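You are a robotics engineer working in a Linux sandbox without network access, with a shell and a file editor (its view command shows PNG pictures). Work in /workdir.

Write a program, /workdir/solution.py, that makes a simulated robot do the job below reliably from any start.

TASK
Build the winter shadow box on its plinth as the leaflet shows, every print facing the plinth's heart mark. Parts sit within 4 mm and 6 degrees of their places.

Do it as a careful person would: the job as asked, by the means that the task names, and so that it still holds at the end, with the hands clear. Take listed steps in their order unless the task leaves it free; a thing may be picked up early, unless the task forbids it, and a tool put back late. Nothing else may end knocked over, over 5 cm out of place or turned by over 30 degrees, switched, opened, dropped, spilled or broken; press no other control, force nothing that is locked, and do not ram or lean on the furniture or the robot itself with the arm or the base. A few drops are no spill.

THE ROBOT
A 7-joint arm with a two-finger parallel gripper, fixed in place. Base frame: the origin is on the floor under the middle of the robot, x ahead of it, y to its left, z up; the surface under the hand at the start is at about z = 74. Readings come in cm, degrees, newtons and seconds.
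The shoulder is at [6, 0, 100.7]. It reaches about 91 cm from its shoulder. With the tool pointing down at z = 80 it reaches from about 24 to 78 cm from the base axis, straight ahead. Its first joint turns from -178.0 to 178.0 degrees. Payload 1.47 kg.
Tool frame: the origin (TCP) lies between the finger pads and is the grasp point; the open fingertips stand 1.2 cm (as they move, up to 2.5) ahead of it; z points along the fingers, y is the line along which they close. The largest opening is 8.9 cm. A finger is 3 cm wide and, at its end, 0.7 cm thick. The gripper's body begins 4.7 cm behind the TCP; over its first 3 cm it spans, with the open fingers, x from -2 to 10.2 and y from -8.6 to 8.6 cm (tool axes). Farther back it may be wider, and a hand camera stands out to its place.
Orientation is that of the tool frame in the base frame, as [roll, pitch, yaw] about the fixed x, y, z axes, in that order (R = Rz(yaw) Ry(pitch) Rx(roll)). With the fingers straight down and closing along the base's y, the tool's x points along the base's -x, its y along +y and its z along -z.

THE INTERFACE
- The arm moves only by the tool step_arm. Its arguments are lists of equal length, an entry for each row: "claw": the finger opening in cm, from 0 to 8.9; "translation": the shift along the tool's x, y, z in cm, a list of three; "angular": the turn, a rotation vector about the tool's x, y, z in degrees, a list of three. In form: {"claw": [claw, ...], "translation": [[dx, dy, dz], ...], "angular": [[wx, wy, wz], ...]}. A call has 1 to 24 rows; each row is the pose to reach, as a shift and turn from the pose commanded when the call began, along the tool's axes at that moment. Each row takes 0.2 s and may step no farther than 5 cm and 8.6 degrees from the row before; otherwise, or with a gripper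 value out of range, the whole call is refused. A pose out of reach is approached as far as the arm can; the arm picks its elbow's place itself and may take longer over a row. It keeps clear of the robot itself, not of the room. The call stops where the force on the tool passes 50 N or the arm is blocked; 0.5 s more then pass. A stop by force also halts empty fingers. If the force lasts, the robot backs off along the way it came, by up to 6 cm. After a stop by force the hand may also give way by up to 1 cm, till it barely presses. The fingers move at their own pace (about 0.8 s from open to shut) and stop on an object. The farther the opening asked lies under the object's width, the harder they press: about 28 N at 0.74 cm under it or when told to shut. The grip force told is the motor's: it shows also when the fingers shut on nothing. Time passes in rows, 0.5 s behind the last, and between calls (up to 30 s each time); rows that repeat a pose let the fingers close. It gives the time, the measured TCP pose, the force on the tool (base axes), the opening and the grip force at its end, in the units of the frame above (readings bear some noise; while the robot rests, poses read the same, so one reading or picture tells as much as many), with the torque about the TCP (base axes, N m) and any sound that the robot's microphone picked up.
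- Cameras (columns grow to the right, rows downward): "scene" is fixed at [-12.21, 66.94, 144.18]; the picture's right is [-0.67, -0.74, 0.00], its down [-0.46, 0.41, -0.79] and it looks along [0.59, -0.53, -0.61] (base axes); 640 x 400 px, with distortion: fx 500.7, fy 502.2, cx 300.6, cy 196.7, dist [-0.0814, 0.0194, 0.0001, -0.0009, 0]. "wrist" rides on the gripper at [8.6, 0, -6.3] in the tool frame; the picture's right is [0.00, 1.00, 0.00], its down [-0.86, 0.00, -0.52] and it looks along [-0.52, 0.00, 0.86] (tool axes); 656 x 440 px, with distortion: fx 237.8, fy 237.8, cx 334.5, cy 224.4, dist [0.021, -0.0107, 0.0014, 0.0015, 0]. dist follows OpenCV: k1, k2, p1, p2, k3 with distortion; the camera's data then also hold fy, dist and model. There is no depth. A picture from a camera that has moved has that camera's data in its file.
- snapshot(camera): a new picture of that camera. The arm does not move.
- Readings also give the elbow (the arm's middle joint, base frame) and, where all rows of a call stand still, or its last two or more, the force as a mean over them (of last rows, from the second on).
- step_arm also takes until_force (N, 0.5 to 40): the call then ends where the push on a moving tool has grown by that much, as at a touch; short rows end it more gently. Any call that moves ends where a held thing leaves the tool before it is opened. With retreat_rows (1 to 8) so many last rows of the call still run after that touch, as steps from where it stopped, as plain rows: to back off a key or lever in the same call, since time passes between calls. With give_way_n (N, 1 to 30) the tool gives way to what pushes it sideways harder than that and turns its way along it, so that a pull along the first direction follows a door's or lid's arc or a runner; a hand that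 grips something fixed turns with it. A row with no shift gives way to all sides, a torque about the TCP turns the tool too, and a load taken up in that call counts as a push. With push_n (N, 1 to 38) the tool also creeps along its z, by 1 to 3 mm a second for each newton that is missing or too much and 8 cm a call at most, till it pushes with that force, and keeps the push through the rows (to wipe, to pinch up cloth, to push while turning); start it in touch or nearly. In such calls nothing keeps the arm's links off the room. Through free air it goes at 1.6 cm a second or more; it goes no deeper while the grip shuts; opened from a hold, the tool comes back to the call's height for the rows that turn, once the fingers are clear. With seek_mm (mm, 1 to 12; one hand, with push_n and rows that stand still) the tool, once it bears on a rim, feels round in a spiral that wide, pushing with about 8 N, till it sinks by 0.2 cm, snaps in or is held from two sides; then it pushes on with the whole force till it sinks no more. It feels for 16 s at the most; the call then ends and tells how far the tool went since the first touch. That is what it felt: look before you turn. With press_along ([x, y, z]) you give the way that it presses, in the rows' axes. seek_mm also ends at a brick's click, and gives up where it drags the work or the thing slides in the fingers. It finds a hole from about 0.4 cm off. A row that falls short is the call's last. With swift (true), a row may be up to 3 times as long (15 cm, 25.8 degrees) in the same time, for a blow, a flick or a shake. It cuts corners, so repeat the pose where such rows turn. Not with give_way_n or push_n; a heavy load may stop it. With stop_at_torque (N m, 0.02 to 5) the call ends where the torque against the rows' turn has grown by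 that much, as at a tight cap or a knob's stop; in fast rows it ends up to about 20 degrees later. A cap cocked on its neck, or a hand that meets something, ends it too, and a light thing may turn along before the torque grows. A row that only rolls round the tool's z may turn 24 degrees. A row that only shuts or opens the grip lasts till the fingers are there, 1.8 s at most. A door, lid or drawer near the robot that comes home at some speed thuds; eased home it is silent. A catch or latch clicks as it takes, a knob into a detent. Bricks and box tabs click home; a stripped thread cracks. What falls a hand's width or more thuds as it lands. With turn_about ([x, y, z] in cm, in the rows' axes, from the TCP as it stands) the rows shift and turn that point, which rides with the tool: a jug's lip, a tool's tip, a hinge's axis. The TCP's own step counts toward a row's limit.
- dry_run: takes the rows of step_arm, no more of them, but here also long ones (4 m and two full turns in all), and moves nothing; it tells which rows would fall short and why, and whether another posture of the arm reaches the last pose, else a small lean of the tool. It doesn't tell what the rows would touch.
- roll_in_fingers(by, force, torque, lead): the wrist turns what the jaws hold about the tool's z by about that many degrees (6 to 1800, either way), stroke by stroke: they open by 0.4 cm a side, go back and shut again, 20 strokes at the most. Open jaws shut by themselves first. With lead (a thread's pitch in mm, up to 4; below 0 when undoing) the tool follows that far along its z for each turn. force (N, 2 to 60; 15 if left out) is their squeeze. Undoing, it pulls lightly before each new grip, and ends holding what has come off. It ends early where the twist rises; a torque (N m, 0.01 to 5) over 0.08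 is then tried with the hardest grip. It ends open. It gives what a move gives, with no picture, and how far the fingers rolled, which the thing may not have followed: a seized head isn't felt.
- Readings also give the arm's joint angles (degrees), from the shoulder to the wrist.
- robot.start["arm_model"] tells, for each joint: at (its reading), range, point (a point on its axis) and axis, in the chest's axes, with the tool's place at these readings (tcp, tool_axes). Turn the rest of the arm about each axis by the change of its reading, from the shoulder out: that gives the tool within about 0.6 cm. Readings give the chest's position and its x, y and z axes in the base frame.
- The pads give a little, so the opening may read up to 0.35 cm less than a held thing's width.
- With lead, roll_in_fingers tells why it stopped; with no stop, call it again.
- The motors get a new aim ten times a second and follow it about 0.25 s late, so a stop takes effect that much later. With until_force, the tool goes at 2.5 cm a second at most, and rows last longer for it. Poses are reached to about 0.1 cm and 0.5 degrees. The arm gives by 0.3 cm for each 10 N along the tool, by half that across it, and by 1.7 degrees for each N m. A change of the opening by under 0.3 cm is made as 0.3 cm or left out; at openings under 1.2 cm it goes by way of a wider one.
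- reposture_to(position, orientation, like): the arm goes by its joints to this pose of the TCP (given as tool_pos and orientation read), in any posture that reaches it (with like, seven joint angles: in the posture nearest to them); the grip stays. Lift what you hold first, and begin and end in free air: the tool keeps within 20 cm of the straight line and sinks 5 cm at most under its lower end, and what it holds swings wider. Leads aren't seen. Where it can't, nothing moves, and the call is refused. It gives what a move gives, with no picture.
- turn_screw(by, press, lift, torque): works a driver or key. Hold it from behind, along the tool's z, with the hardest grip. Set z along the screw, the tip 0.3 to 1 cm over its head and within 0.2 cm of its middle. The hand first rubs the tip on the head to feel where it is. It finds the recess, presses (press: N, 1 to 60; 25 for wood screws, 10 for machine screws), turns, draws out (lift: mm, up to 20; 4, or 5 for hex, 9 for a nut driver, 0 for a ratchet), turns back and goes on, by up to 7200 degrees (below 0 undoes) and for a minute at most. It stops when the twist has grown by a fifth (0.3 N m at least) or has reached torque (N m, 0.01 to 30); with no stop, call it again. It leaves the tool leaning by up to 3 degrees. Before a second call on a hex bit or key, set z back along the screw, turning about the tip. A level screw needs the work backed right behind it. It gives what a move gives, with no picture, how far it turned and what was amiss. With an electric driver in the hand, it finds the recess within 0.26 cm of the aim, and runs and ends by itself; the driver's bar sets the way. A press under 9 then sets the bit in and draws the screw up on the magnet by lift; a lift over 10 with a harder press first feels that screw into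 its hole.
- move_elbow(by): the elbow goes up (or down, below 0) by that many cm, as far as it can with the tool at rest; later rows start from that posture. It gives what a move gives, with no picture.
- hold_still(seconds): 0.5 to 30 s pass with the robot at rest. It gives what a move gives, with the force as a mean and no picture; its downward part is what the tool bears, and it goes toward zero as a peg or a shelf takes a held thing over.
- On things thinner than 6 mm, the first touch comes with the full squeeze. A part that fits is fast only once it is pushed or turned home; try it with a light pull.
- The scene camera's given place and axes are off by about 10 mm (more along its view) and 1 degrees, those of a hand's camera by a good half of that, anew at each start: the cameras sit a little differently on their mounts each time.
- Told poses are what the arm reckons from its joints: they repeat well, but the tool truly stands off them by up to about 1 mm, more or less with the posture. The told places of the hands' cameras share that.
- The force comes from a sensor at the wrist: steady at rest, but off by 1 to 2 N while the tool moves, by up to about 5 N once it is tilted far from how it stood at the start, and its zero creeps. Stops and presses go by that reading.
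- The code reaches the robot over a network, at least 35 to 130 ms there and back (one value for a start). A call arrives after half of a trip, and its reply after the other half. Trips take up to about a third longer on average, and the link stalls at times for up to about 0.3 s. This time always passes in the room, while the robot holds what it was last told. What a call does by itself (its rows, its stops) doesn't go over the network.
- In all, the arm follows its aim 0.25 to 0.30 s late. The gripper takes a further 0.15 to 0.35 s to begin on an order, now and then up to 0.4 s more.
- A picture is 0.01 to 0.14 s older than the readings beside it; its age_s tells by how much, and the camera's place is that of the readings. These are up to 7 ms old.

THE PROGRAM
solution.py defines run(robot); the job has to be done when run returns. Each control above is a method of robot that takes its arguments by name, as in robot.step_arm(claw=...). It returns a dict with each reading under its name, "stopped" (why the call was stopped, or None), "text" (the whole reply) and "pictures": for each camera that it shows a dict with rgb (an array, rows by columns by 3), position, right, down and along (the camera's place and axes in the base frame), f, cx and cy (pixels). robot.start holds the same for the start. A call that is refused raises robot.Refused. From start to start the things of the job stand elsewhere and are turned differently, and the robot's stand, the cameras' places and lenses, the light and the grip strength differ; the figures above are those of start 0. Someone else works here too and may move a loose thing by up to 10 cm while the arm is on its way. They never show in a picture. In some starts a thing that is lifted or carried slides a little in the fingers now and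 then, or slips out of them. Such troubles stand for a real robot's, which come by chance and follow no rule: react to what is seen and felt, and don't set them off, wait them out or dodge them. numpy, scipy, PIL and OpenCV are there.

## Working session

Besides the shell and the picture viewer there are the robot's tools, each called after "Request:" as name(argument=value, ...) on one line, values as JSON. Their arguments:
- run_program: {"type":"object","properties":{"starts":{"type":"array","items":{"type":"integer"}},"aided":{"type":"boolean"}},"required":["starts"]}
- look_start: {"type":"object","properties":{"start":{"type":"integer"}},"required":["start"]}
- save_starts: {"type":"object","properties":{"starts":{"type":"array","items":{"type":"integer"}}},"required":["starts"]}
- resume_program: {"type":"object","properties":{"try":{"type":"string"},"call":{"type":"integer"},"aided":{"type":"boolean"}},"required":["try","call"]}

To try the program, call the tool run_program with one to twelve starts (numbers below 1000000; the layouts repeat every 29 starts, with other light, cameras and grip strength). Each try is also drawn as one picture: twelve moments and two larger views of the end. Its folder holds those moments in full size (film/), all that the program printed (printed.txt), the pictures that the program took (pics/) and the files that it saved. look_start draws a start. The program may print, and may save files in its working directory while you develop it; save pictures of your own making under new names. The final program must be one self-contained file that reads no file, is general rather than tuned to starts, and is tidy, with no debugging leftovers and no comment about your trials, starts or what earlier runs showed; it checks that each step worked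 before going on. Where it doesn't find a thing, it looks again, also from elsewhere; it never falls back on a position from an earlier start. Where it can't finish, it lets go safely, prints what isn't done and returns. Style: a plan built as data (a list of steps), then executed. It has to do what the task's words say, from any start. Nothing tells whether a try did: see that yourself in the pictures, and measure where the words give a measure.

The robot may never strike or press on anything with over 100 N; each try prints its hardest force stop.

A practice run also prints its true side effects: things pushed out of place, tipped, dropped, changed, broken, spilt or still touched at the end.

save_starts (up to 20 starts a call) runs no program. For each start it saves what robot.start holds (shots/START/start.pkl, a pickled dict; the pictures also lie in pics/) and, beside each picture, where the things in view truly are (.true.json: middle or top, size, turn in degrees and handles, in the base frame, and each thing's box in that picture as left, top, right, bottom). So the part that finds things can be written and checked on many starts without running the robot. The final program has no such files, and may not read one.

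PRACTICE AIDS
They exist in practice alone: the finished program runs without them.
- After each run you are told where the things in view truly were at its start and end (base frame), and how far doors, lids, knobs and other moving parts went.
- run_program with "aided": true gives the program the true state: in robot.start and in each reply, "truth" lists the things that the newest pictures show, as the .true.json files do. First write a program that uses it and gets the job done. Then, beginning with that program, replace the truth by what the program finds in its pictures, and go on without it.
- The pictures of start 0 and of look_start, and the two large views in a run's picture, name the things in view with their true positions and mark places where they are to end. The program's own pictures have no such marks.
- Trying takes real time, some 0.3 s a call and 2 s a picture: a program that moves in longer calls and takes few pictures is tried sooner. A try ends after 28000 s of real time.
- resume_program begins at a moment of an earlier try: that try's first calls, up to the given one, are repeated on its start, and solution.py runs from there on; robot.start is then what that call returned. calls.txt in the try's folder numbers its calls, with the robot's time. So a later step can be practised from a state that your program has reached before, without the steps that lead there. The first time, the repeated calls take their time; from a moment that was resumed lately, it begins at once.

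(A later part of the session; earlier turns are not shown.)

View /workdir/v/a.png

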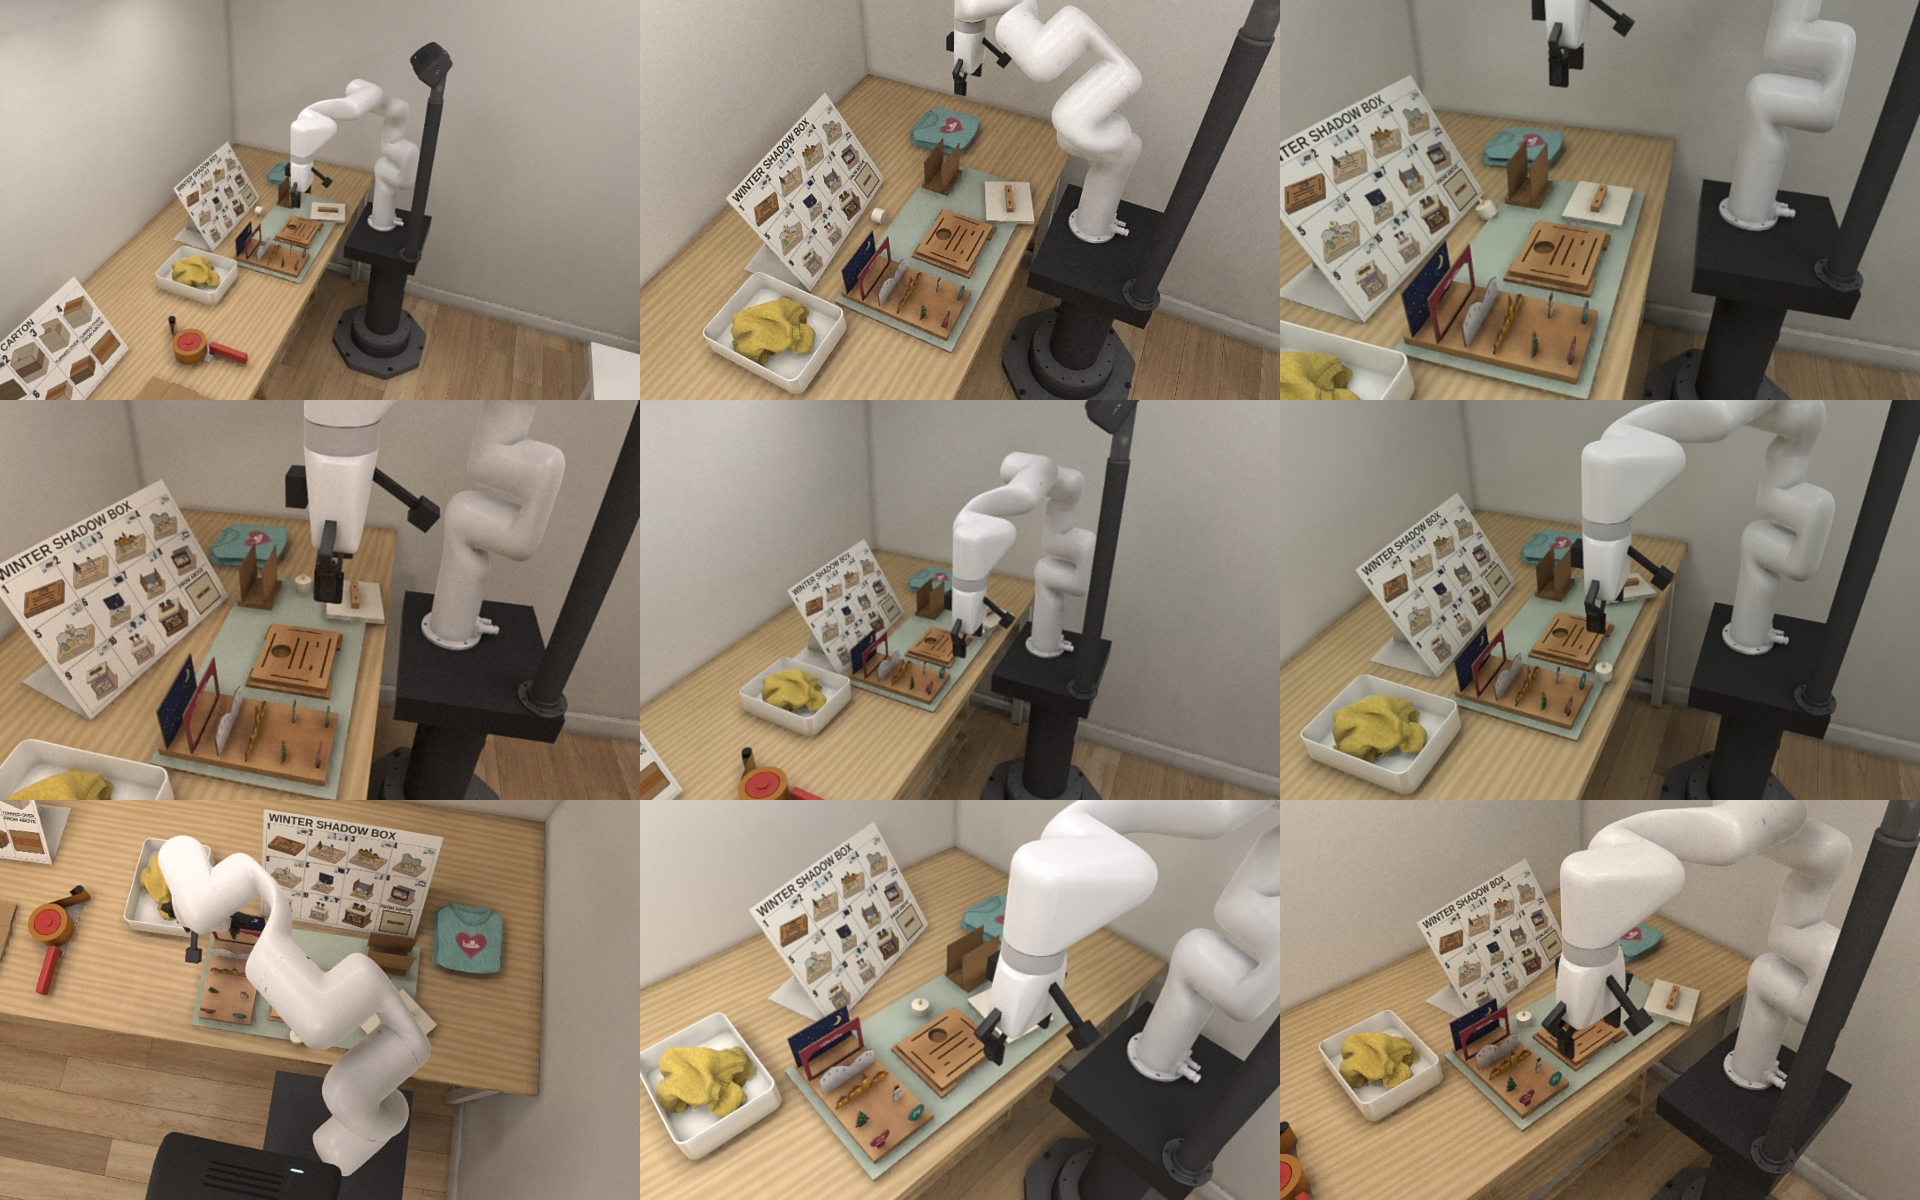

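View /workdir/v/b.png

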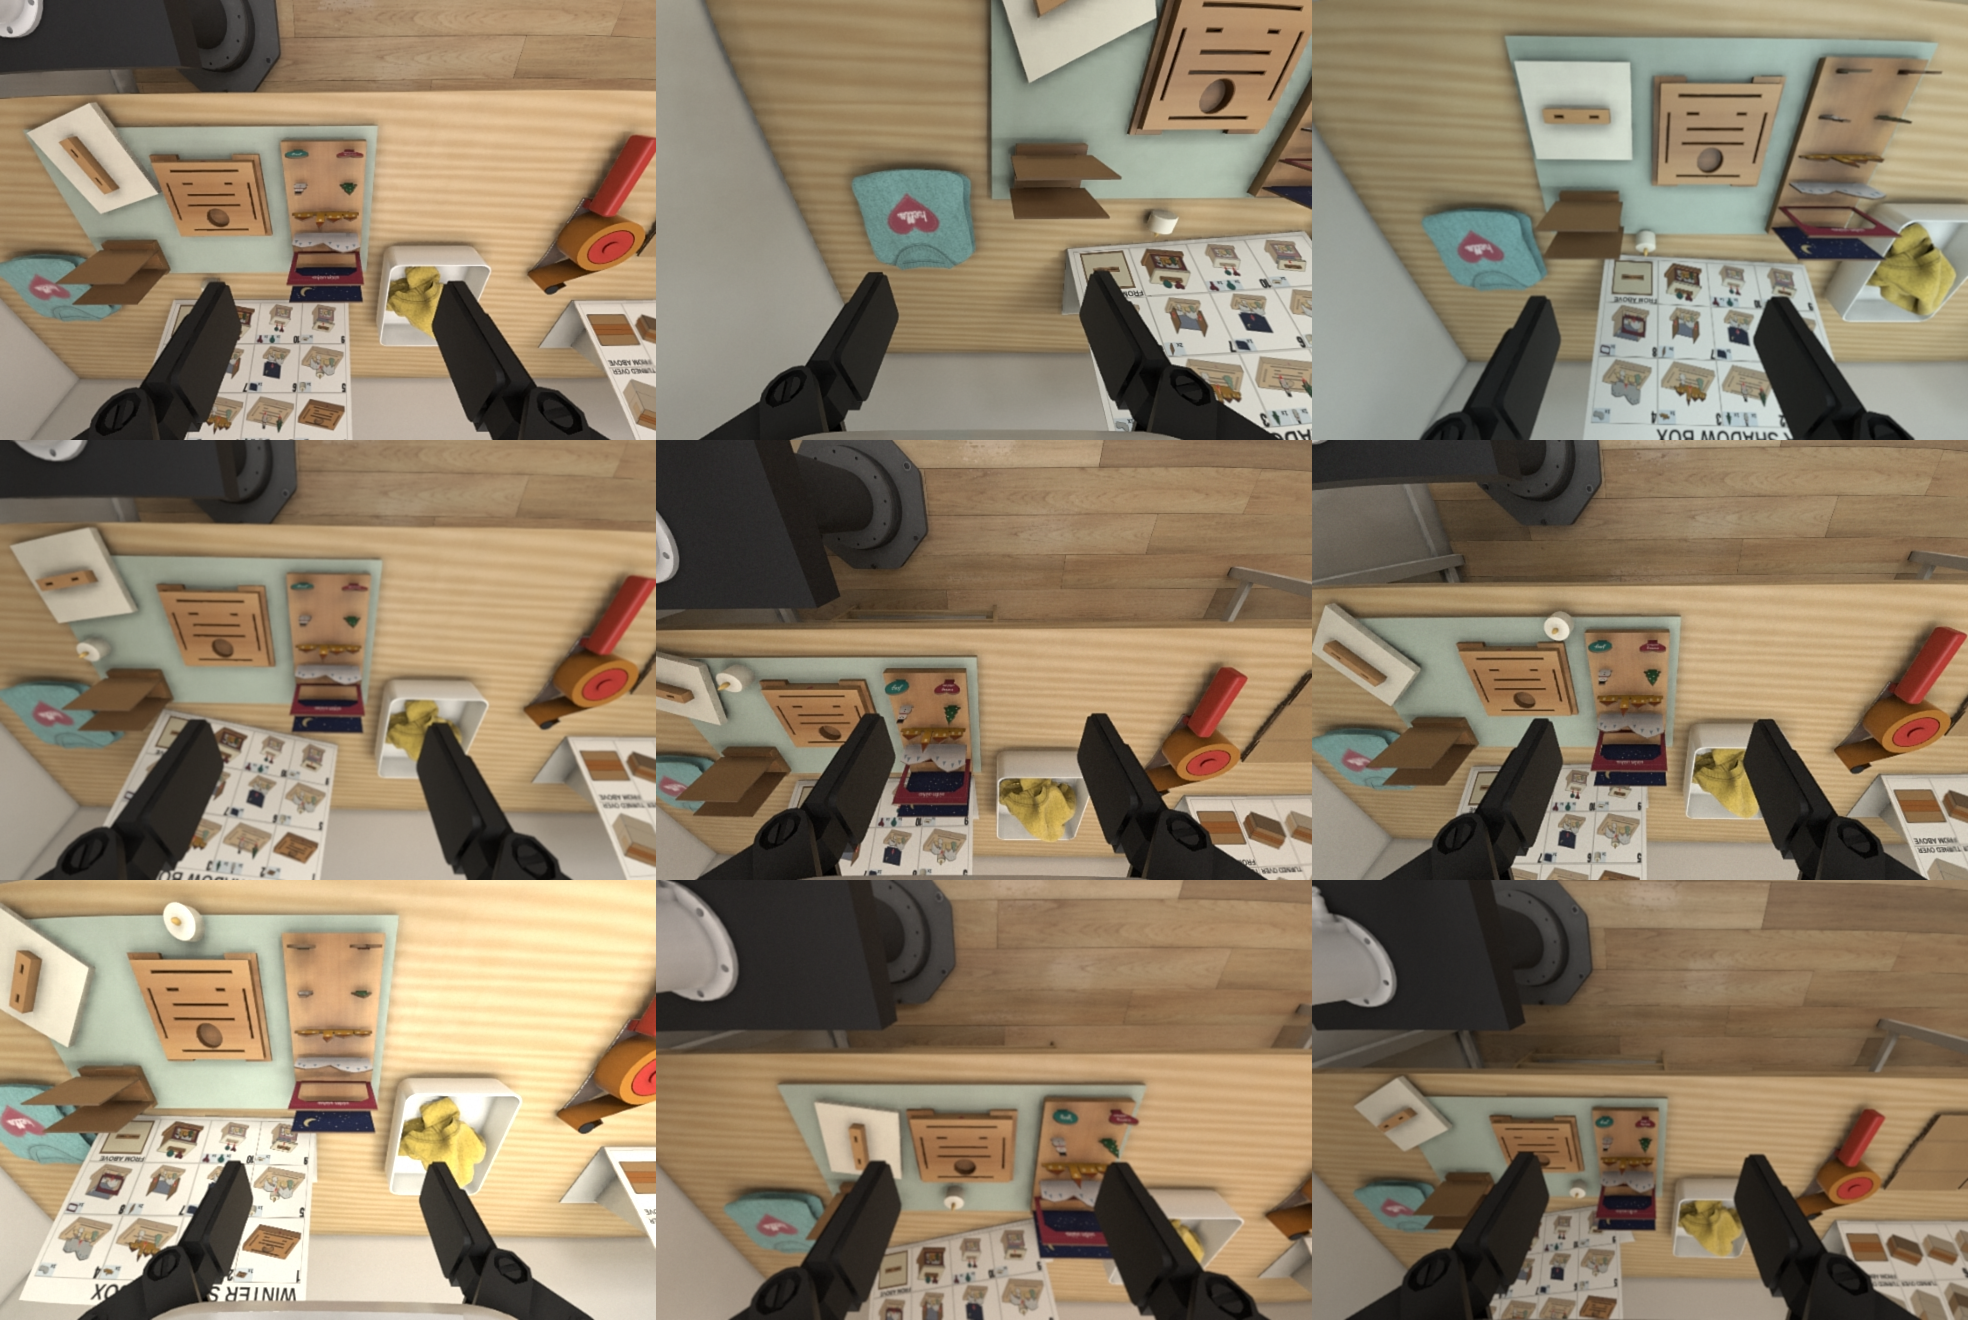

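```bash
mkdir -p /workdir/dev; cd /workdir; cat > dev/base.py <<'E'
import math, pickle
import numpy as np, cv2
from scipy.spatial.transform import Rotation as Rot
np.set_printoptions(precision=3,suppress=True,linewidth=200)
def pose(R,p):
    T=np.eye(4);T[:3,:3]=R;T[:3,3]=p;return T
def rz(a): return Rot.from_euler('z',a,degrees=True).as_matrix()
def ry(a): return Rot.from_euler('y',a,degrees=True).as_matrix()
def rx(a): return Rot.from_euler('x',a,degrees=True).as_matrix()
DOWN=np.diag([-1.,1,-1])
def meas(r): return pose(Rot.from_euler('xyz',r['orientation'],degrees=True).as_matrix(),r['tool_pos'])
class Arm:
    def __init__(s,robot):
        s.robot=robot;s.r=robot.start;s.T=meas(s.r);s.claw=8.9;s.log=[]
    def rows(s,Ts,claw=None,**kw):
        if claw is not None: s.claw=claw
        Ti=np.linalg.inv(s.T);D=[Ti@T for T in Ts]
        s.r=s.robot.step_arm(claw=[s.claw]*len(D),translation=[d[:3,3].tolist() for d in D],angular=[Rot.from_matrix(d[:3,:3]).as_rotvec(degrees=True).tolist() for d in D],**kw)
        s.T=Ts[-1]
        if s.r['stopped']:
            print('STOP',s.r['stopped']);s.T=meas(s.r)
        return s.r
    def go(s,T,step=4.,turn=8.,claw=None,hold=1,**kw):
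        A=s.T;rv=Rot.from_matrix(A[:3,:3].T@T[:3,:3]).as_rotvec();d=T[:3,3]-A[:3,3]
        n=max(1,math.ceil(np.linalg.norm(d)/step),math.ceil(np.degrees(np.linalg.norm(rv))/turn))
        Ts=[pose(A[:3,:3]@Rot.from_rotvec(rv*k/n).as_matrix(),A[:3,3]+d*k/n) for k in range(1,n+1)]+[T]*hold
        for i in range(0,len(Ts),20):
            r=s.rows(Ts[i:i+20],claw,**kw)
            if r['stopped']: break
        return r
    def err(s):
        M=meas(s.r);return M[:3,3]-s.T[:3,3],Rot.from_matrix(M[:3,:3]@s.T[:3,:3].T).as_rotvec(degrees=True)
    def snap(s,name,cam='wrist'):
        r=s.robot.snapshot(camera=cam)
        s.log.append((name,r));return r
    def save(s): pickle.dump(s.log,open('log.pkl','wb'))
CAM=np.array([8.6,0,-6.3]);ALONG=np.array([-0.5166,0,0.8563])
def look(R,target,dist):
    return pose(R,np.array(target)-R@(ALONG*dist+CAM))
def truth(r,name): return [t for t in r['truth'] if t['name']==name]
E
cat > dev/e1.py <<'E'
def run(robot):
    a=Arm(robot)
    print(robot.start['truth'][:2])
    L=np.array([73.0,16.4,87.3])
    R=ry(-31)@DOWN
    r=a.go(look(R,L,30));print(r['text'],list(r.keys()),list(r['pictures']),a.err())
    r=a.snap('leaf');print(r['text'])
    up=np.array([0.45,0,0.89])
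    for i,h in enumerate((7.5,-1,-8.5)):
        for y in ((15,5,-5,-15) if i%2==0 else (-15,-5,5,15)):
            if i==2: R=ry(-15)@DOWN
            r=a.go(look(R,L+up*(h+1.5)+[0,y,0]+np.array([-0,0,0]),19 if i<2 else 22))
            print(h,y,r['tool_pos'],a.err(),r['joint angles'])
            a.snap(f'leaf{i}_{y}')
    a.go(pose(DOWN,[45,22,100]))
    a.snap('x')
    a.save()
E
cat dev/base.py dev/e1.py > solution.py
```

```text
(no output)
```

Request:
run_program(starts=[4], aided=true)

```text
start 4: the program ran to its end; ended at 25 s after 28 calls; force stops 0; side effects: none; picture: runs/004_start4/film.png
truly, at the start (base frame, cm): night sky panel middle [51.7, 41.5, 80.5], turned -90.0 degrees; snowy hills panel middle [43.2, 41.5, 78.9], turned -90.0 degrees; village panel middle [38.7, 41.5, 78.7], turned -90.0 degrees; fir tree middle [33.2, 45.5, 78.2], turned -90.0 degrees; snowman middle [33.2, 37.5, 78.0], turned -90.0 degrees; side wall middle [46.7, 2.5, 80.5], turned -90.0 degrees; side wall middle [51.7, 2.5, 80.5], turned -90.0 degrees; window frame middle [47.5, 41.5, 80.5], turned -90.0 degrees; heart topper middle [27.7, 45.5, 77.8], turned -90.0 degrees; round topper middle [27.7, 37.5, 77.8], turned -90.0 degrees; battery tea light middle [47.8, 15.4, 77.3], turned 175.0 degrees; shadow box lid middle [34.4, -2.4, 76.4], turned 34.0 degrees; slotted plinth middle [36.2, 22.0, 76.0], turned -90.0 degrees; shadow box kit board middle [39.2, 22.0, 75.3], turned -90.0 degrees; shadow box leaflet middle [73.0, 16.4, 87.3], turned -90.0 degrees
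truly, at the end (base frame, cm): night sky panel middle [51.7, 41.5, 80.5], turned -90.0 degrees; snowy hills panel middle [43.2, 41.5, 78.9], turned -90.0 degrees; village panel middle [38.7, 41.5, 78.7], turned -90.0 degrees; fir tree middle [33.2, 45.5, 78.2], turned -90.0 degrees; snowman middle [33.2, 37.5, 78.0], turned -90.0 degrees; side wall middle [46.7, 2.5, 80.5], turned -90.0 degrees; side wall middle [51.7, 2.5, 80.5], turned -90.0 degrees; window frame middle [47.5, 41.5, 80.5], turned -90.0 degrees; heart topper middle [27.7, 45.5, 77.8], turned -90.0 degrees; round topper middle [27.7, 37.5, 77.8], turned -90.0 degrees; battery tea light middle [47.8, 15.4, 77.3], turned 175.0 degrees; shadow box lid middle [34.4, -2.4, 76.4], turned 34.0 degrees; slotted plinth middle [36.2, 22.0, 76.0], turned -90.0 degrees; shadow box kit board middle [39.2, 22.0, 75.3], turned -90.0 degrees; shadow box leaflet middle [73.0, 16.4, 87.3], turned -90.0 degrees
12.0, 0.3, 7.1], 'yaw': -90.0, 'tilt': 0, 'foot_top_z': [75.3, 82.5]}]
time: 2.0
tool_pos: [57.15, 16.37, 100.35]
orientation: [-179.7, 31.0, -179.7]
contact_force: [0.1, 0.1, -0.2]
wrist_torque: [-0.01, -0.01, -0.01]
gripper_width: 8.9
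finger_force: 0.0
joint angles: [58.9, -7.2, -38.1, 128.0, -29.1, 31.3, -138.8]
elbow: [8.98, -1.32, 130.29]
joints allow a turn about the tool's z of: [320.0, -40.0]
chest position: [-0.01, 0.01, 100.71]
chest axes: [[1.0, 0.0, 0.0], [0.0, 1.0, 0.0], [0.0, 0.0, 1.0]] ['stopped', 'text', 'time', 'tool_pos', 'orientation', 'contact_force', 'wrist_torque', 'gripper_width', 'finger_force', 'joint angles', 'elbow', "joints allow a turn about the tool's z of", 'chest position', 'chest axes', 'truth', 'pictures'] [] (array([ 0.049, -0.03 , -0.017]), array([-0.257, -0.001,  0.145]))
taken
7.5 15 [70.89, 31.37, 103.17] (array([ 0.017, -0.03 , -0.06 ]), array([-0.257, -0.001,  0.145])) [51.8, 32.9, -31.4, 77.3, 2.7, 46.0, -152.8]
7.5 5 [70.91, 21.31, 103.31] (array([ 0.037, -0.09 ,  0.08 ]), array([-0.086, -0.1  ,  0.048])) [46.5, 22.7, -31.0, 91.8, 1.6, 39.0, -160.4]
7.5 -5 [70.86, 11.37, 103.25] (array([-0.013, -0.03 ,  0.02 ]), array([-0.086,  0.   , -0.052])) [40.9, 17.0, -33.2, 99.9, 5.7, 35.2, -172.3]
7.5 -15 [70.89, 1.41, 103.24] (array([0.017, 0.01 , 0.01 ]), array([-0.086,  0.   , -0.052])) [-7.4, 12.6, 9.5, 103.0, -5.0, 33.7, -175.3]
-1 -15 [67.05, 1.35, 95.74] (array([ 0.002, -0.05 ,  0.075]), array([-0.086, -0.1  , -0.052])) [-7.7, 10.4, 9.2, 118.8, -6.3, 19.9, -173.8]
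-1 -5 [67.09, 11.41, 95.69] (array([0.042, 0.01 , 0.025]), array([-0.086,  0.   , -0.052])) [3.2, 12.6, 8.2, 115.2, -19.4, 22.8, -153.3]
-1 5 [67.04, 21.39, 95.66] (array([-0.008, -0.01 , -0.005]), array([-0.086,  0.   , -0.052])) [13.3, 17.8, 8.3, 107.1, -28.1, 28.7, -137.7]
-1 15 [67.1, 31.34, 95.65] (array([ 0.052, -0.06 , -0.015]), array([-0.171,  0.   , -0.103])) [22.7, 26.2, 9.1, 93.9, -32.8, 37.0, -127.6]
-8.5 15 [63.97, 31.36, 92.4] (array([ 0.036, -0.04 , -0.066]), array([-0.097,  0.1  , -0.026])) [18.5, 30.5, 15.3, 87.4, -19.8, 51.6, -138.2]
-8.5 5 [63.97, 21.31, 92.46] (array([ 0.036, -0.09 , -0.006]), array([-0. ,  0. , -0.1])) [8.0, 21.6, 15.6, 101.0, -15.9, 45.2, -148.1]
-8.5 -5 [63.98, 11.36, 92.51] (array([ 0.046, -0.04 ,  0.044]), array([-0. ,  0. , -0.1])) [-1.9, 16.0, 14.9, 109.0, -10.9, 41.2, -160.7]
-8.5 -15 [63.94, 1.35, 92.53] (array([ 0.006, -0.05 ,  0.064]), array([-0. ,  0. , -0.1])) [-11.1, 13.6, 13.3, 112.2, -5.5, 39.6, -174.7]
```

```bash
cd /workdir; ls -R runs/004_start4 | head -60; cat runs/004_start4/calls.txt | head -5; head -c 1500 runs/004_start4/printed.txt; python3 - <<'E'
import pickle,cv2,numpy as np,glob
f=glob.glob('runs/004_start4/**/log.pkl',recursive=True);print(f)
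L=pickle.load(open(f[0],'rb'))
print(L[0][1].keys())
ims={n:r['pictures']['wrist']['rgb'][::-1,::-1,::-1] for n,r in L}
for i in range(3):
    row=[cv2.resize(ims[f'leaf{i}_{y}'][110:330,190:450],None,fx=3.7,fy=3.7,interpolation=cv2.INTER_CUBIC) for y in(15,5,-5,-15)]
    cv2.imwrite(f'v/l{i}.png',np.vstack([np.hstack(row[:2]),np.hstack(row[2:])]))
cv2.imwrite('v/a.png',cv2.resize(ims['leaf'],None,fx=2,fy=2,interpolation=cv2.INTER_CUBIC))
E
```

```text
runs/004_start4:
calls.txt
film
film.png
log.pkl
pics
printed.txt
solution.py

runs/004_start4/film:
00_0s.png
01_0s.png
02_6s.png
03_6s.png
04_11s.png
05_11s.png
06_16s.png
07_16s.png
08_22s.png
09_22s.png
10_25s.png
11_25s.png

runs/004_start4/pics:
000_scene.json
000_scene.png
000_wrist.json
000_wrist.png
002_wrist.json
002_wrist.png
004_wrist.json
004_wrist.png
007_wrist.json
007_wrist.png
009_wrist.json
009_wrist.png
011_wrist.json
011_wrist.png
014_wrist.json
014_wrist.png
016_wrist.json
016_wrist.png
018_wrist.json
018_wrist.png
020_wrist.json
020_wrist.png
023_wrist.json
023_wrist.png
025_wrist.json
025_wrist.png
027_wrist.json
027_wrist.png
030_wrist.json
030_wrist.png
032_wrist.json
032_wrist.png
1 2.0 s step_arm
2 2.2 s snapshot
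3 4.3 s step_arm
4 4.5 s snapshot
5 6.0 s step_arm
[{'name': 'night sky panel', 'centre': [51.7, 41.5, 80.5], 'size': [13.0, 0.3, 10.3], 'yaw': -90.0, 'tilt': 0, 'foot_top_z': [75.3, 85.6]}, {'name': 'snowy hills panel', 'centre': [43.2, 41.5, 78.9], 'size': [12.0, 0.3, 7.1], 'yaw': -90.0, 'tilt': 0, 'foot_top_z': [75.3, 82.5]}]
time: 2.0
tool_pos: [57.15, 16.37, 100.35]
orientation: [-179.7, 31.0, -179.7]
contact_force: [0.1, 0.1, -0.2]
wrist_torque: [-0.01, -0.01, -0.01]
gripper_width: 8.9
finger_force: 0.0
joint angles: [58.9, -7.2, -38.1, 128.0, -29.1, 31.3, -138.8]
elbow: [8.98, -1.32, 130.29]
joints allow a turn about the tool's z of: [320.0, -40.0]
chest position: [-0.01, 0.01, 100.71]
chest axes: [[1.0, 0.0, 0.0], [0.0, 1.0, 0.0], [0.0, 0.0, 1.0]] ['stopped', 'text', 'time', 'tool_pos', 'orientation', 'contact_force', 'wrist_torque', 'gripper_width', 'finger_force', 'joint angles', 'elbow', "joints allow a turn about the tool's z of", 'chest position', 'chest axes', 'truth', 'pictures'] [] (array([ 0.049, -0.03 , -0.017]), array([-0.257, -0.001,  0.145]))
taken
7.5 15 [70.89, 31.37, 103.17] (array([ 0.017, -0.03 , -0.06 ]), array([-0.257, -0.001,  0.145])) [51.8, 32.9, -31.4, 77.3, 2.7, 46.0, -152.8]
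7.5 5 [70.91, 21.31, 103.31] (array([ 0.037, -0.09 ,  0.08 ]), array([-0.086, -0.1  ,  0.048])) [46.5, 22.7, -31.0, 91.8, 1.6, 39.0, -160.4]
7.5 -5 [70.86, 11.37, 103.25] (array([-0.013, -0.03 ,  0.02 ]), array([-0.086,  0.   , -0.052])) [40.9, 17.0, -33.2, 99.9, 5.7, 35.2, -172.3]
7.5 -15 [70.89, 1.41, 103.24] (array([0.['runs/004_start4/log.pkl']
dict_keys(['stopped', 'text', 'taken', 'truth', 'pictures'])
```

View /workdir/v/a.png

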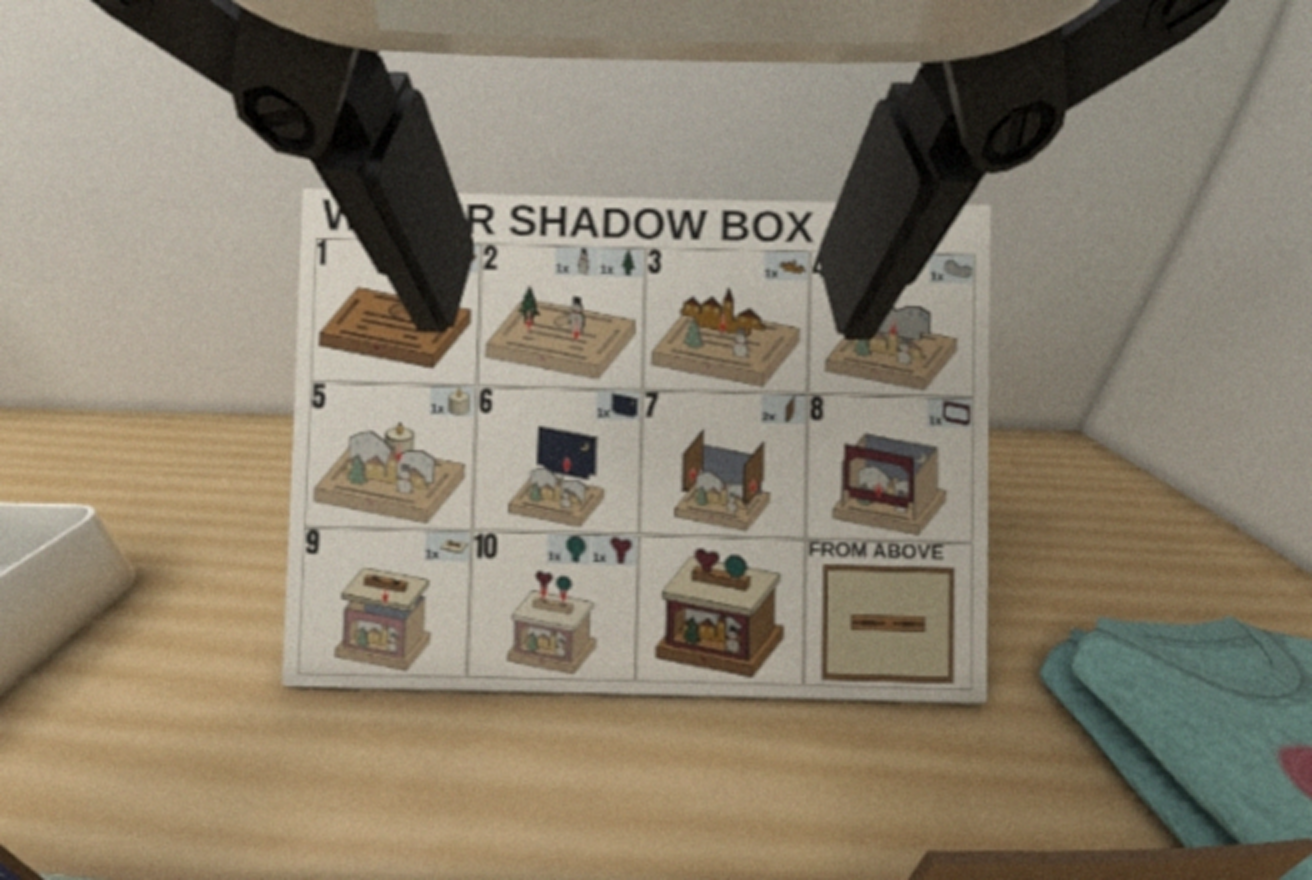

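View /workdir/v/l0.png

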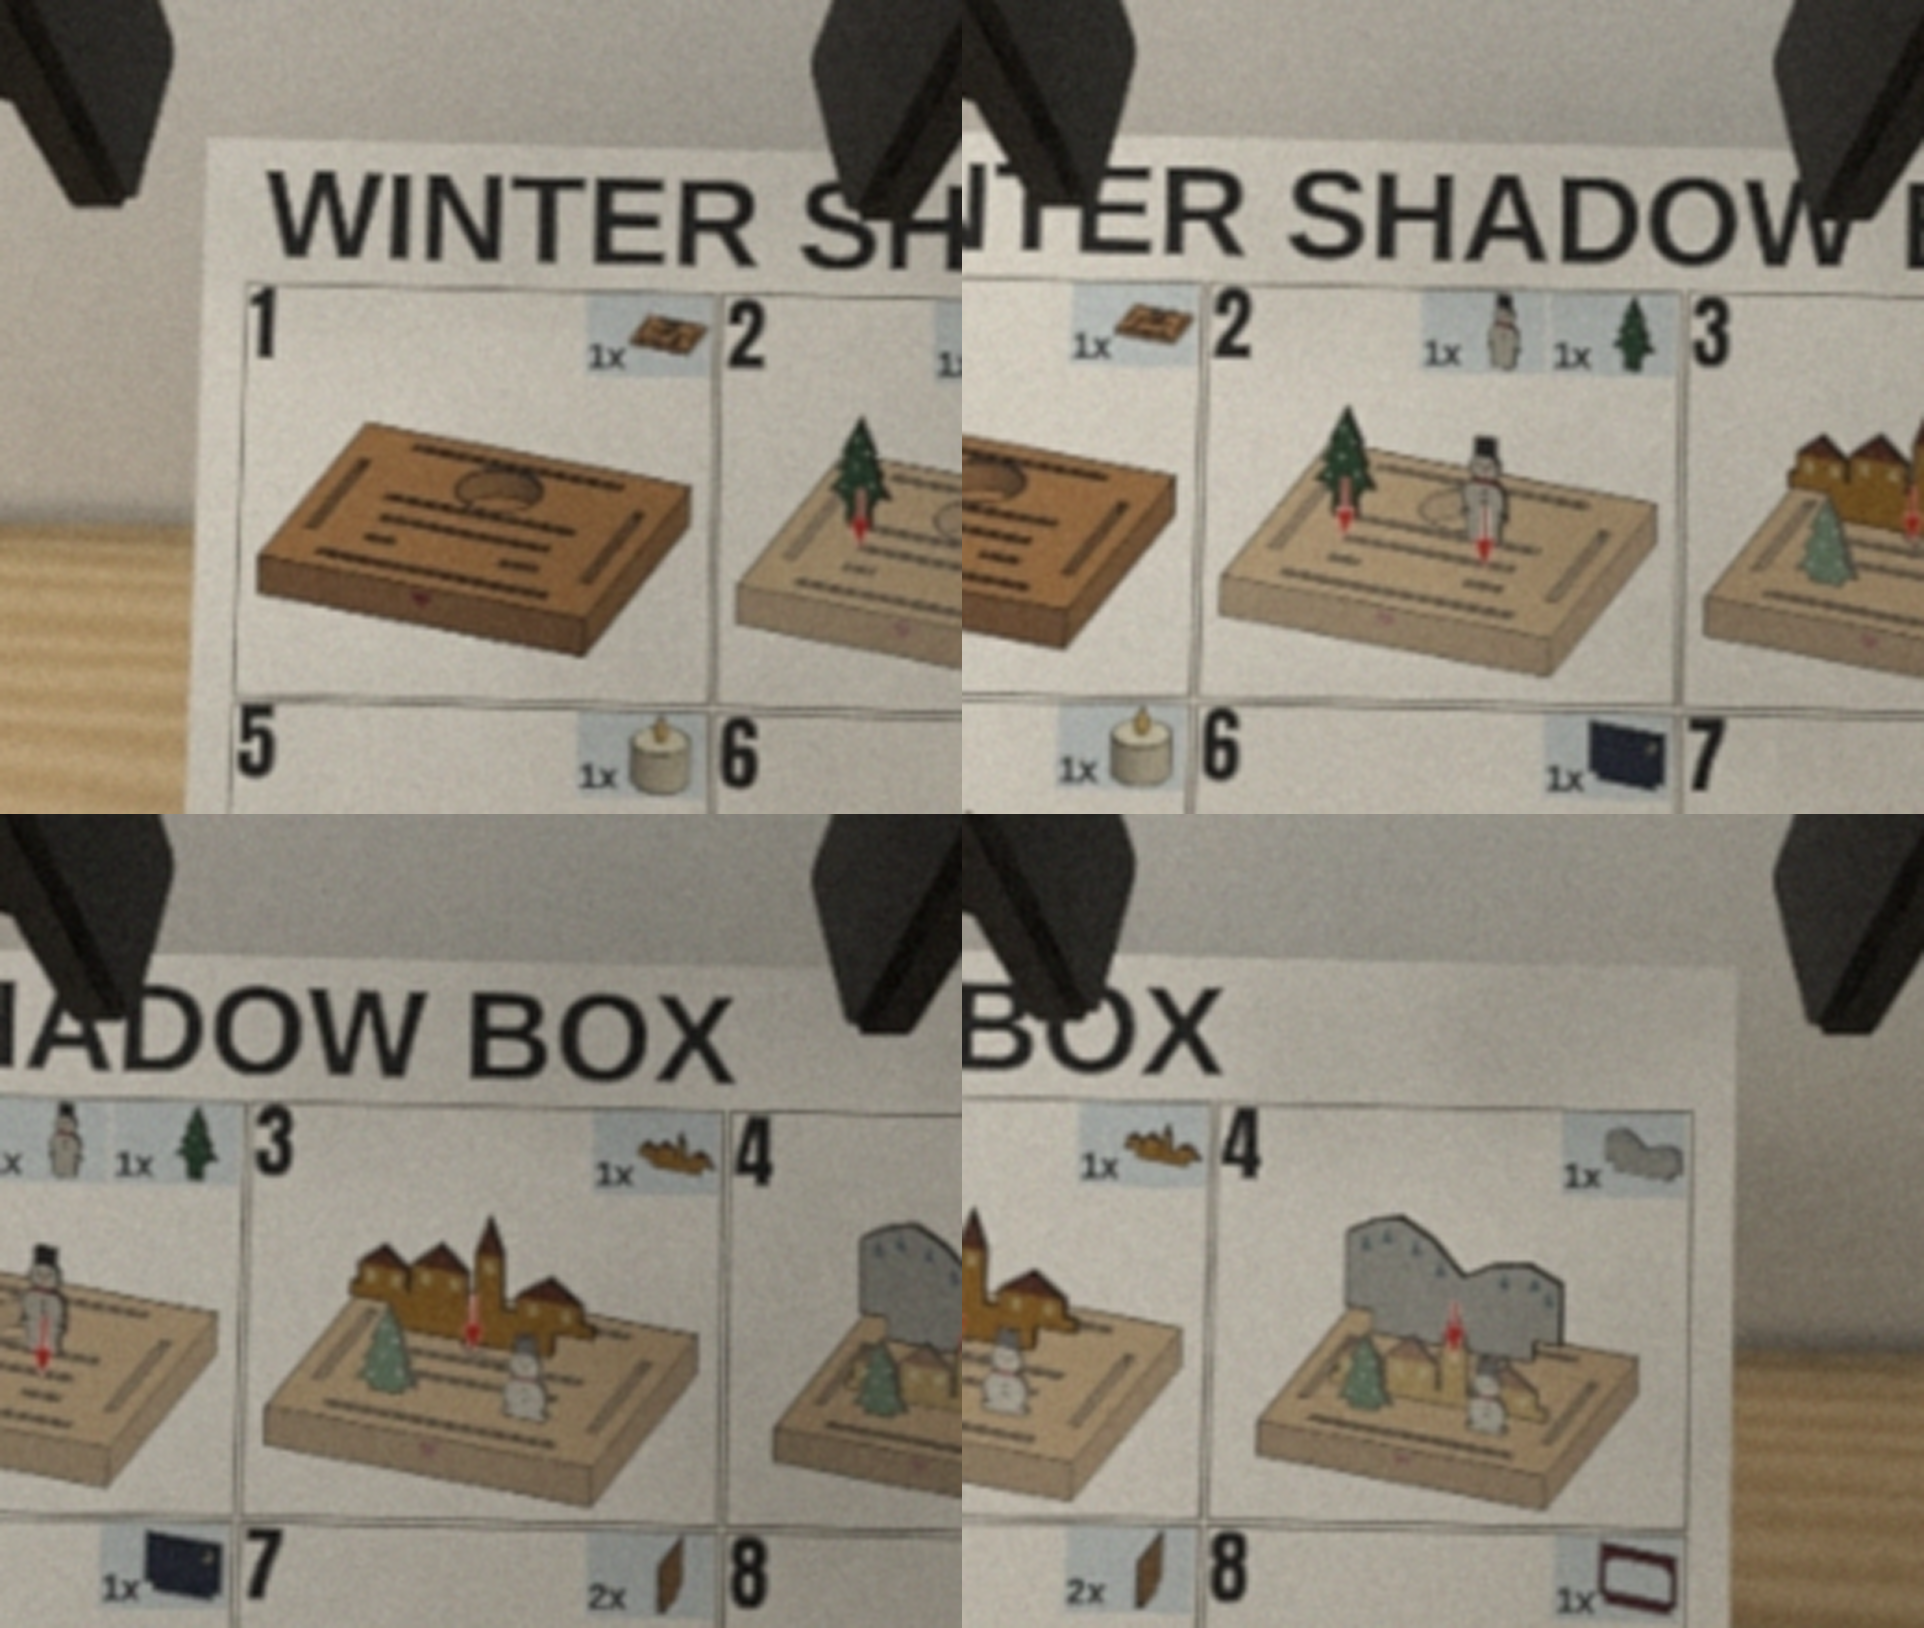

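```bash
cd /workdir; python3 - <<'E'
import cv2,numpy as np
a=cv2.imread('v/l1.png');b=cv2.imread('v/l2.png')
cv2.imwrite('v/a.png',cv2.resize(a,None,fx=.7,fy=.7,interpolation=cv2.INTER_AREA))
cv2.imwrite('v/b.png',cv2.resize(b,None,fx=.8,fy=.8,interpolation=cv2.INTER_AREA))
E
```

```text
(no output)
```

View /workdir/v/a.png

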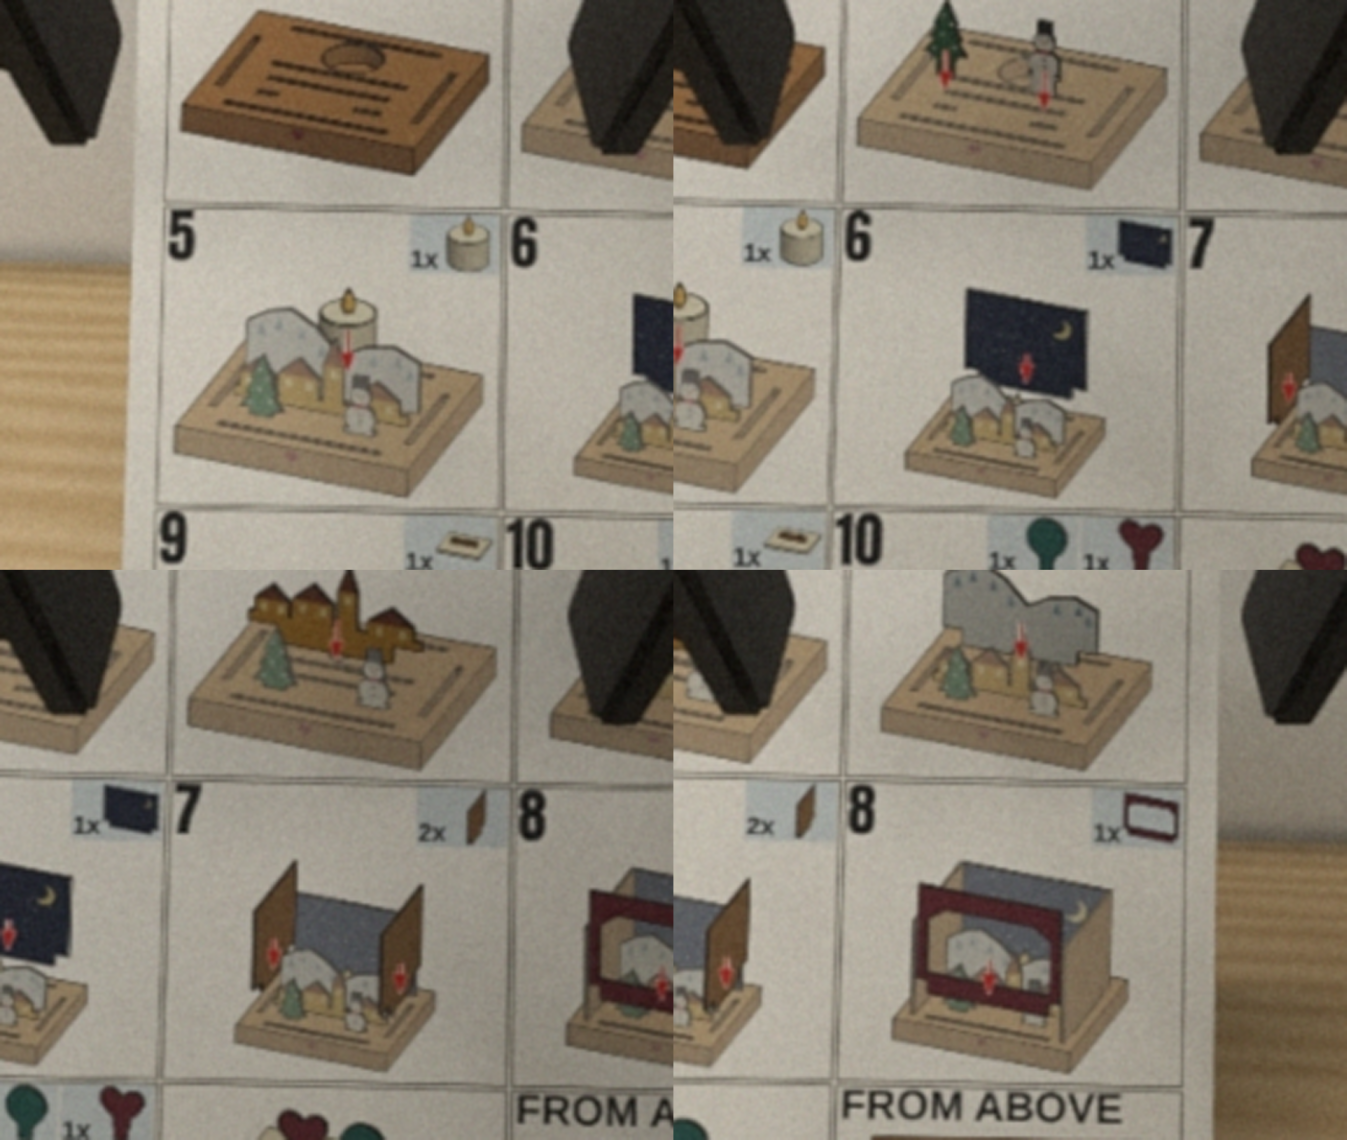

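View /workdir/v/b.png

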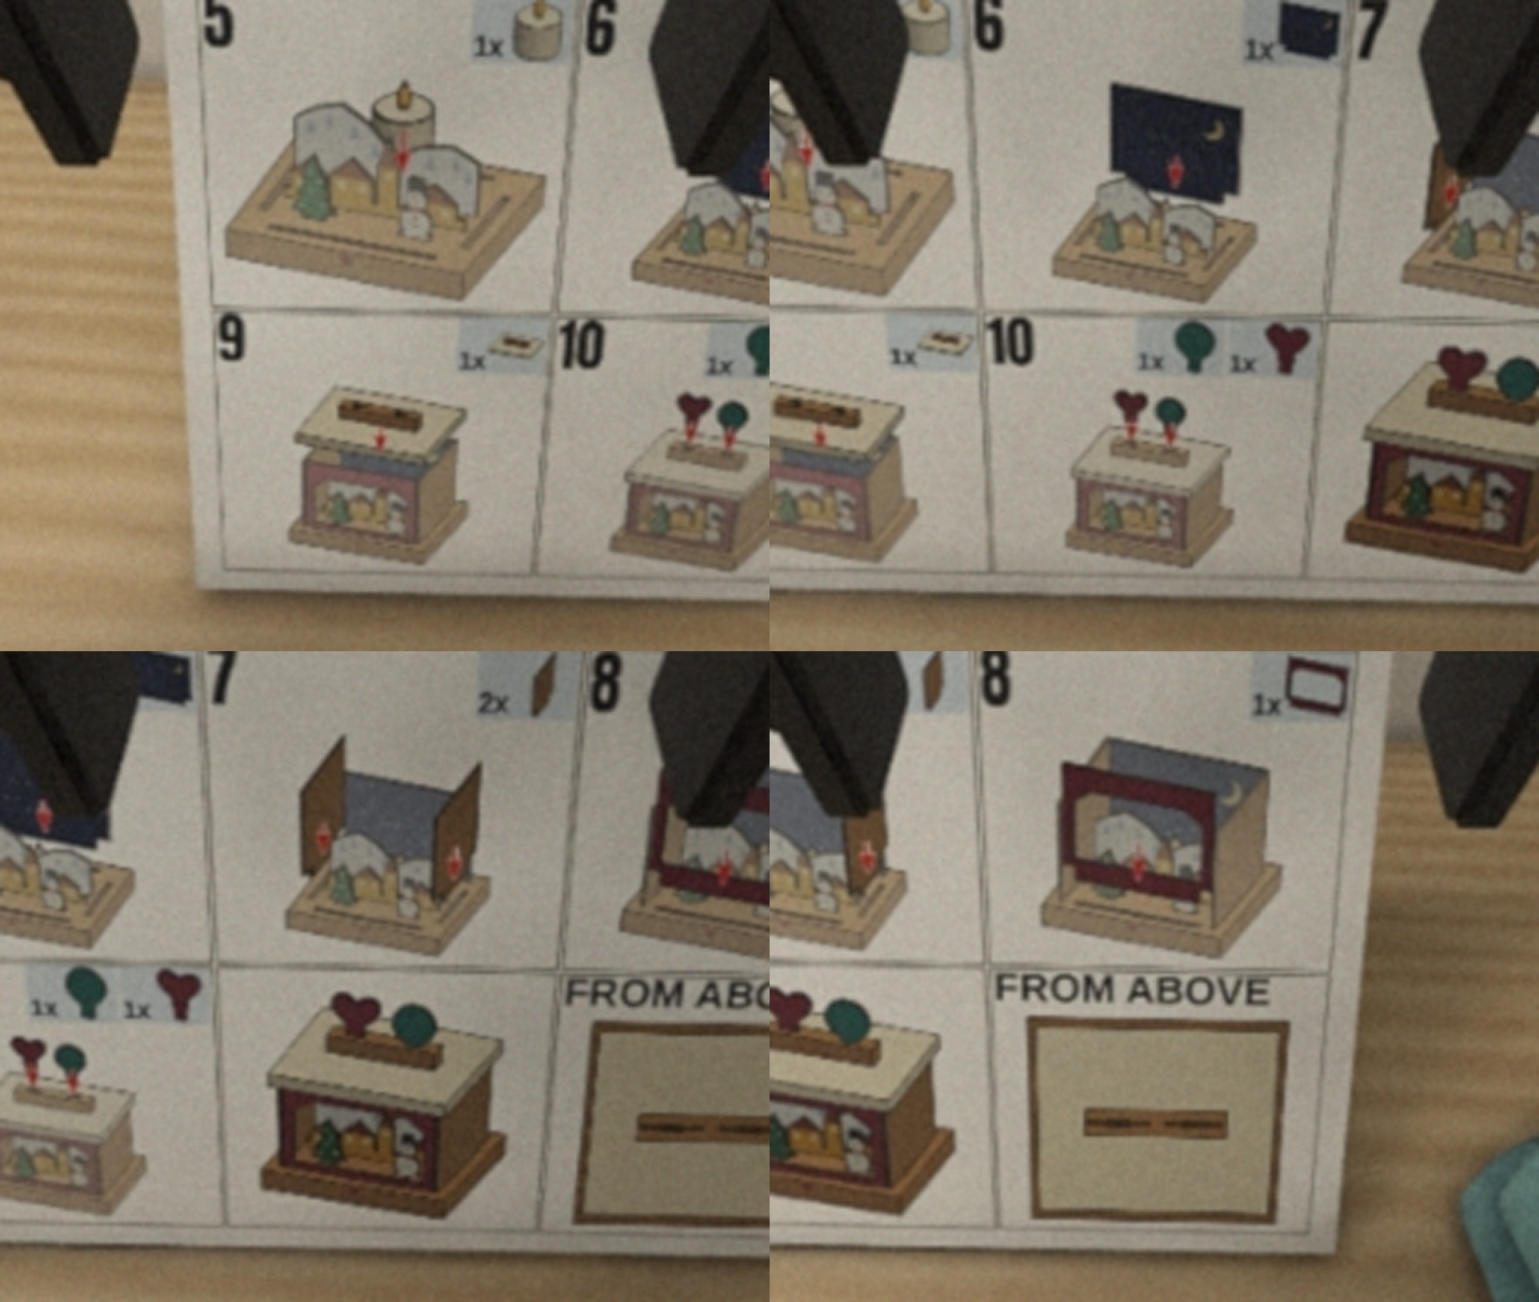

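```bash
cd /workdir; python3 - <<'E'
s=open('dev/base.py').read()
s=s.replace("s.log.append((name,r));return r","r['arm']={k:v for k,v in s.r.items() if k!='pictures'};r['cmd']=s.T.copy();s.log.append((name,r));return r")
open('dev/base.py','w').write(s)
E
cat > dev/e2.py <<'E'
def run(robot):
    a=Arm(robot)
    a.go(pose(DOWN,[40,25,104]));r=a.snap('top')
    g=lambda n:np.array(truth(r,n)[0]['centre'])
    P=g('slotted plinth')+[0,0,1]; lid=g('shadow box lid');tl=g('battery tea light')
    def view(name,t,yaw,pitch,d,roll=0):
        T=look(rz(yaw)@rx(roll)@ry(pitch)@DOWN,t,d)
        if T[2,3]<a.T[2,3]: a.go(pose(T[:3,:3],[T[0,3],T[1,3],a.T[2,3]]),hold=0)
        q=a.go(T,hold=2);print(name,q['tool_pos'],a.err(),q['joint angles']);a.snap(name)
    view('p0',P,0,0,24);view('p1',P,0,15,24);view('p2',P,0,31,22);view('p3',P,0,-15,24)
    view('p4',P,45,10,25);view('p5',P,90,10,25);view('p6',P,135,10,25);view('p7',P,180,10,25);view('p8',P,180,25,20)
    view('p9',P,135,0,28);view('p10',P,90,25,25);view('p11',P,20,20,25);view('p12',P,-45,10,25);view('p13',P,-90,10,25)
    view('p14',P,-45,0,28)
    view('p15',P+[-4,0,0],0,-20,20)
    view('lid0',lid,0,10,22);view('lid1',lid,0,-10,22)
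    view('wall0',P+[11,-19.5,3],0,-10,24);view('wall1',P+[13,-19.5,3],-30,0,24)
    view('tl',tl,0,0,22)
    view('r0',P+[14,19.5,4],0,-10,24);view('r1',P+[5,19.5,3],0,-10,22);view('r2',P+[-4,19.5,2],0,-15,19);view('r3',P+[-8,19.5,2],0,-20,19)
    view('r4',P+[-4,19.5,2],0,25,19);view('r5',P+[6,19.5,2],0,25,23)
    view('r6',P+[0,19.5,2],90,10,25);view('r7',P+[10,19.5,2],90,10,27)
    view('r8',P+[0,19.5,2],180,0,25)
    a.save()
E
cat dev/base.py dev/e2.py > solution.py
```

```text
(no output)
```

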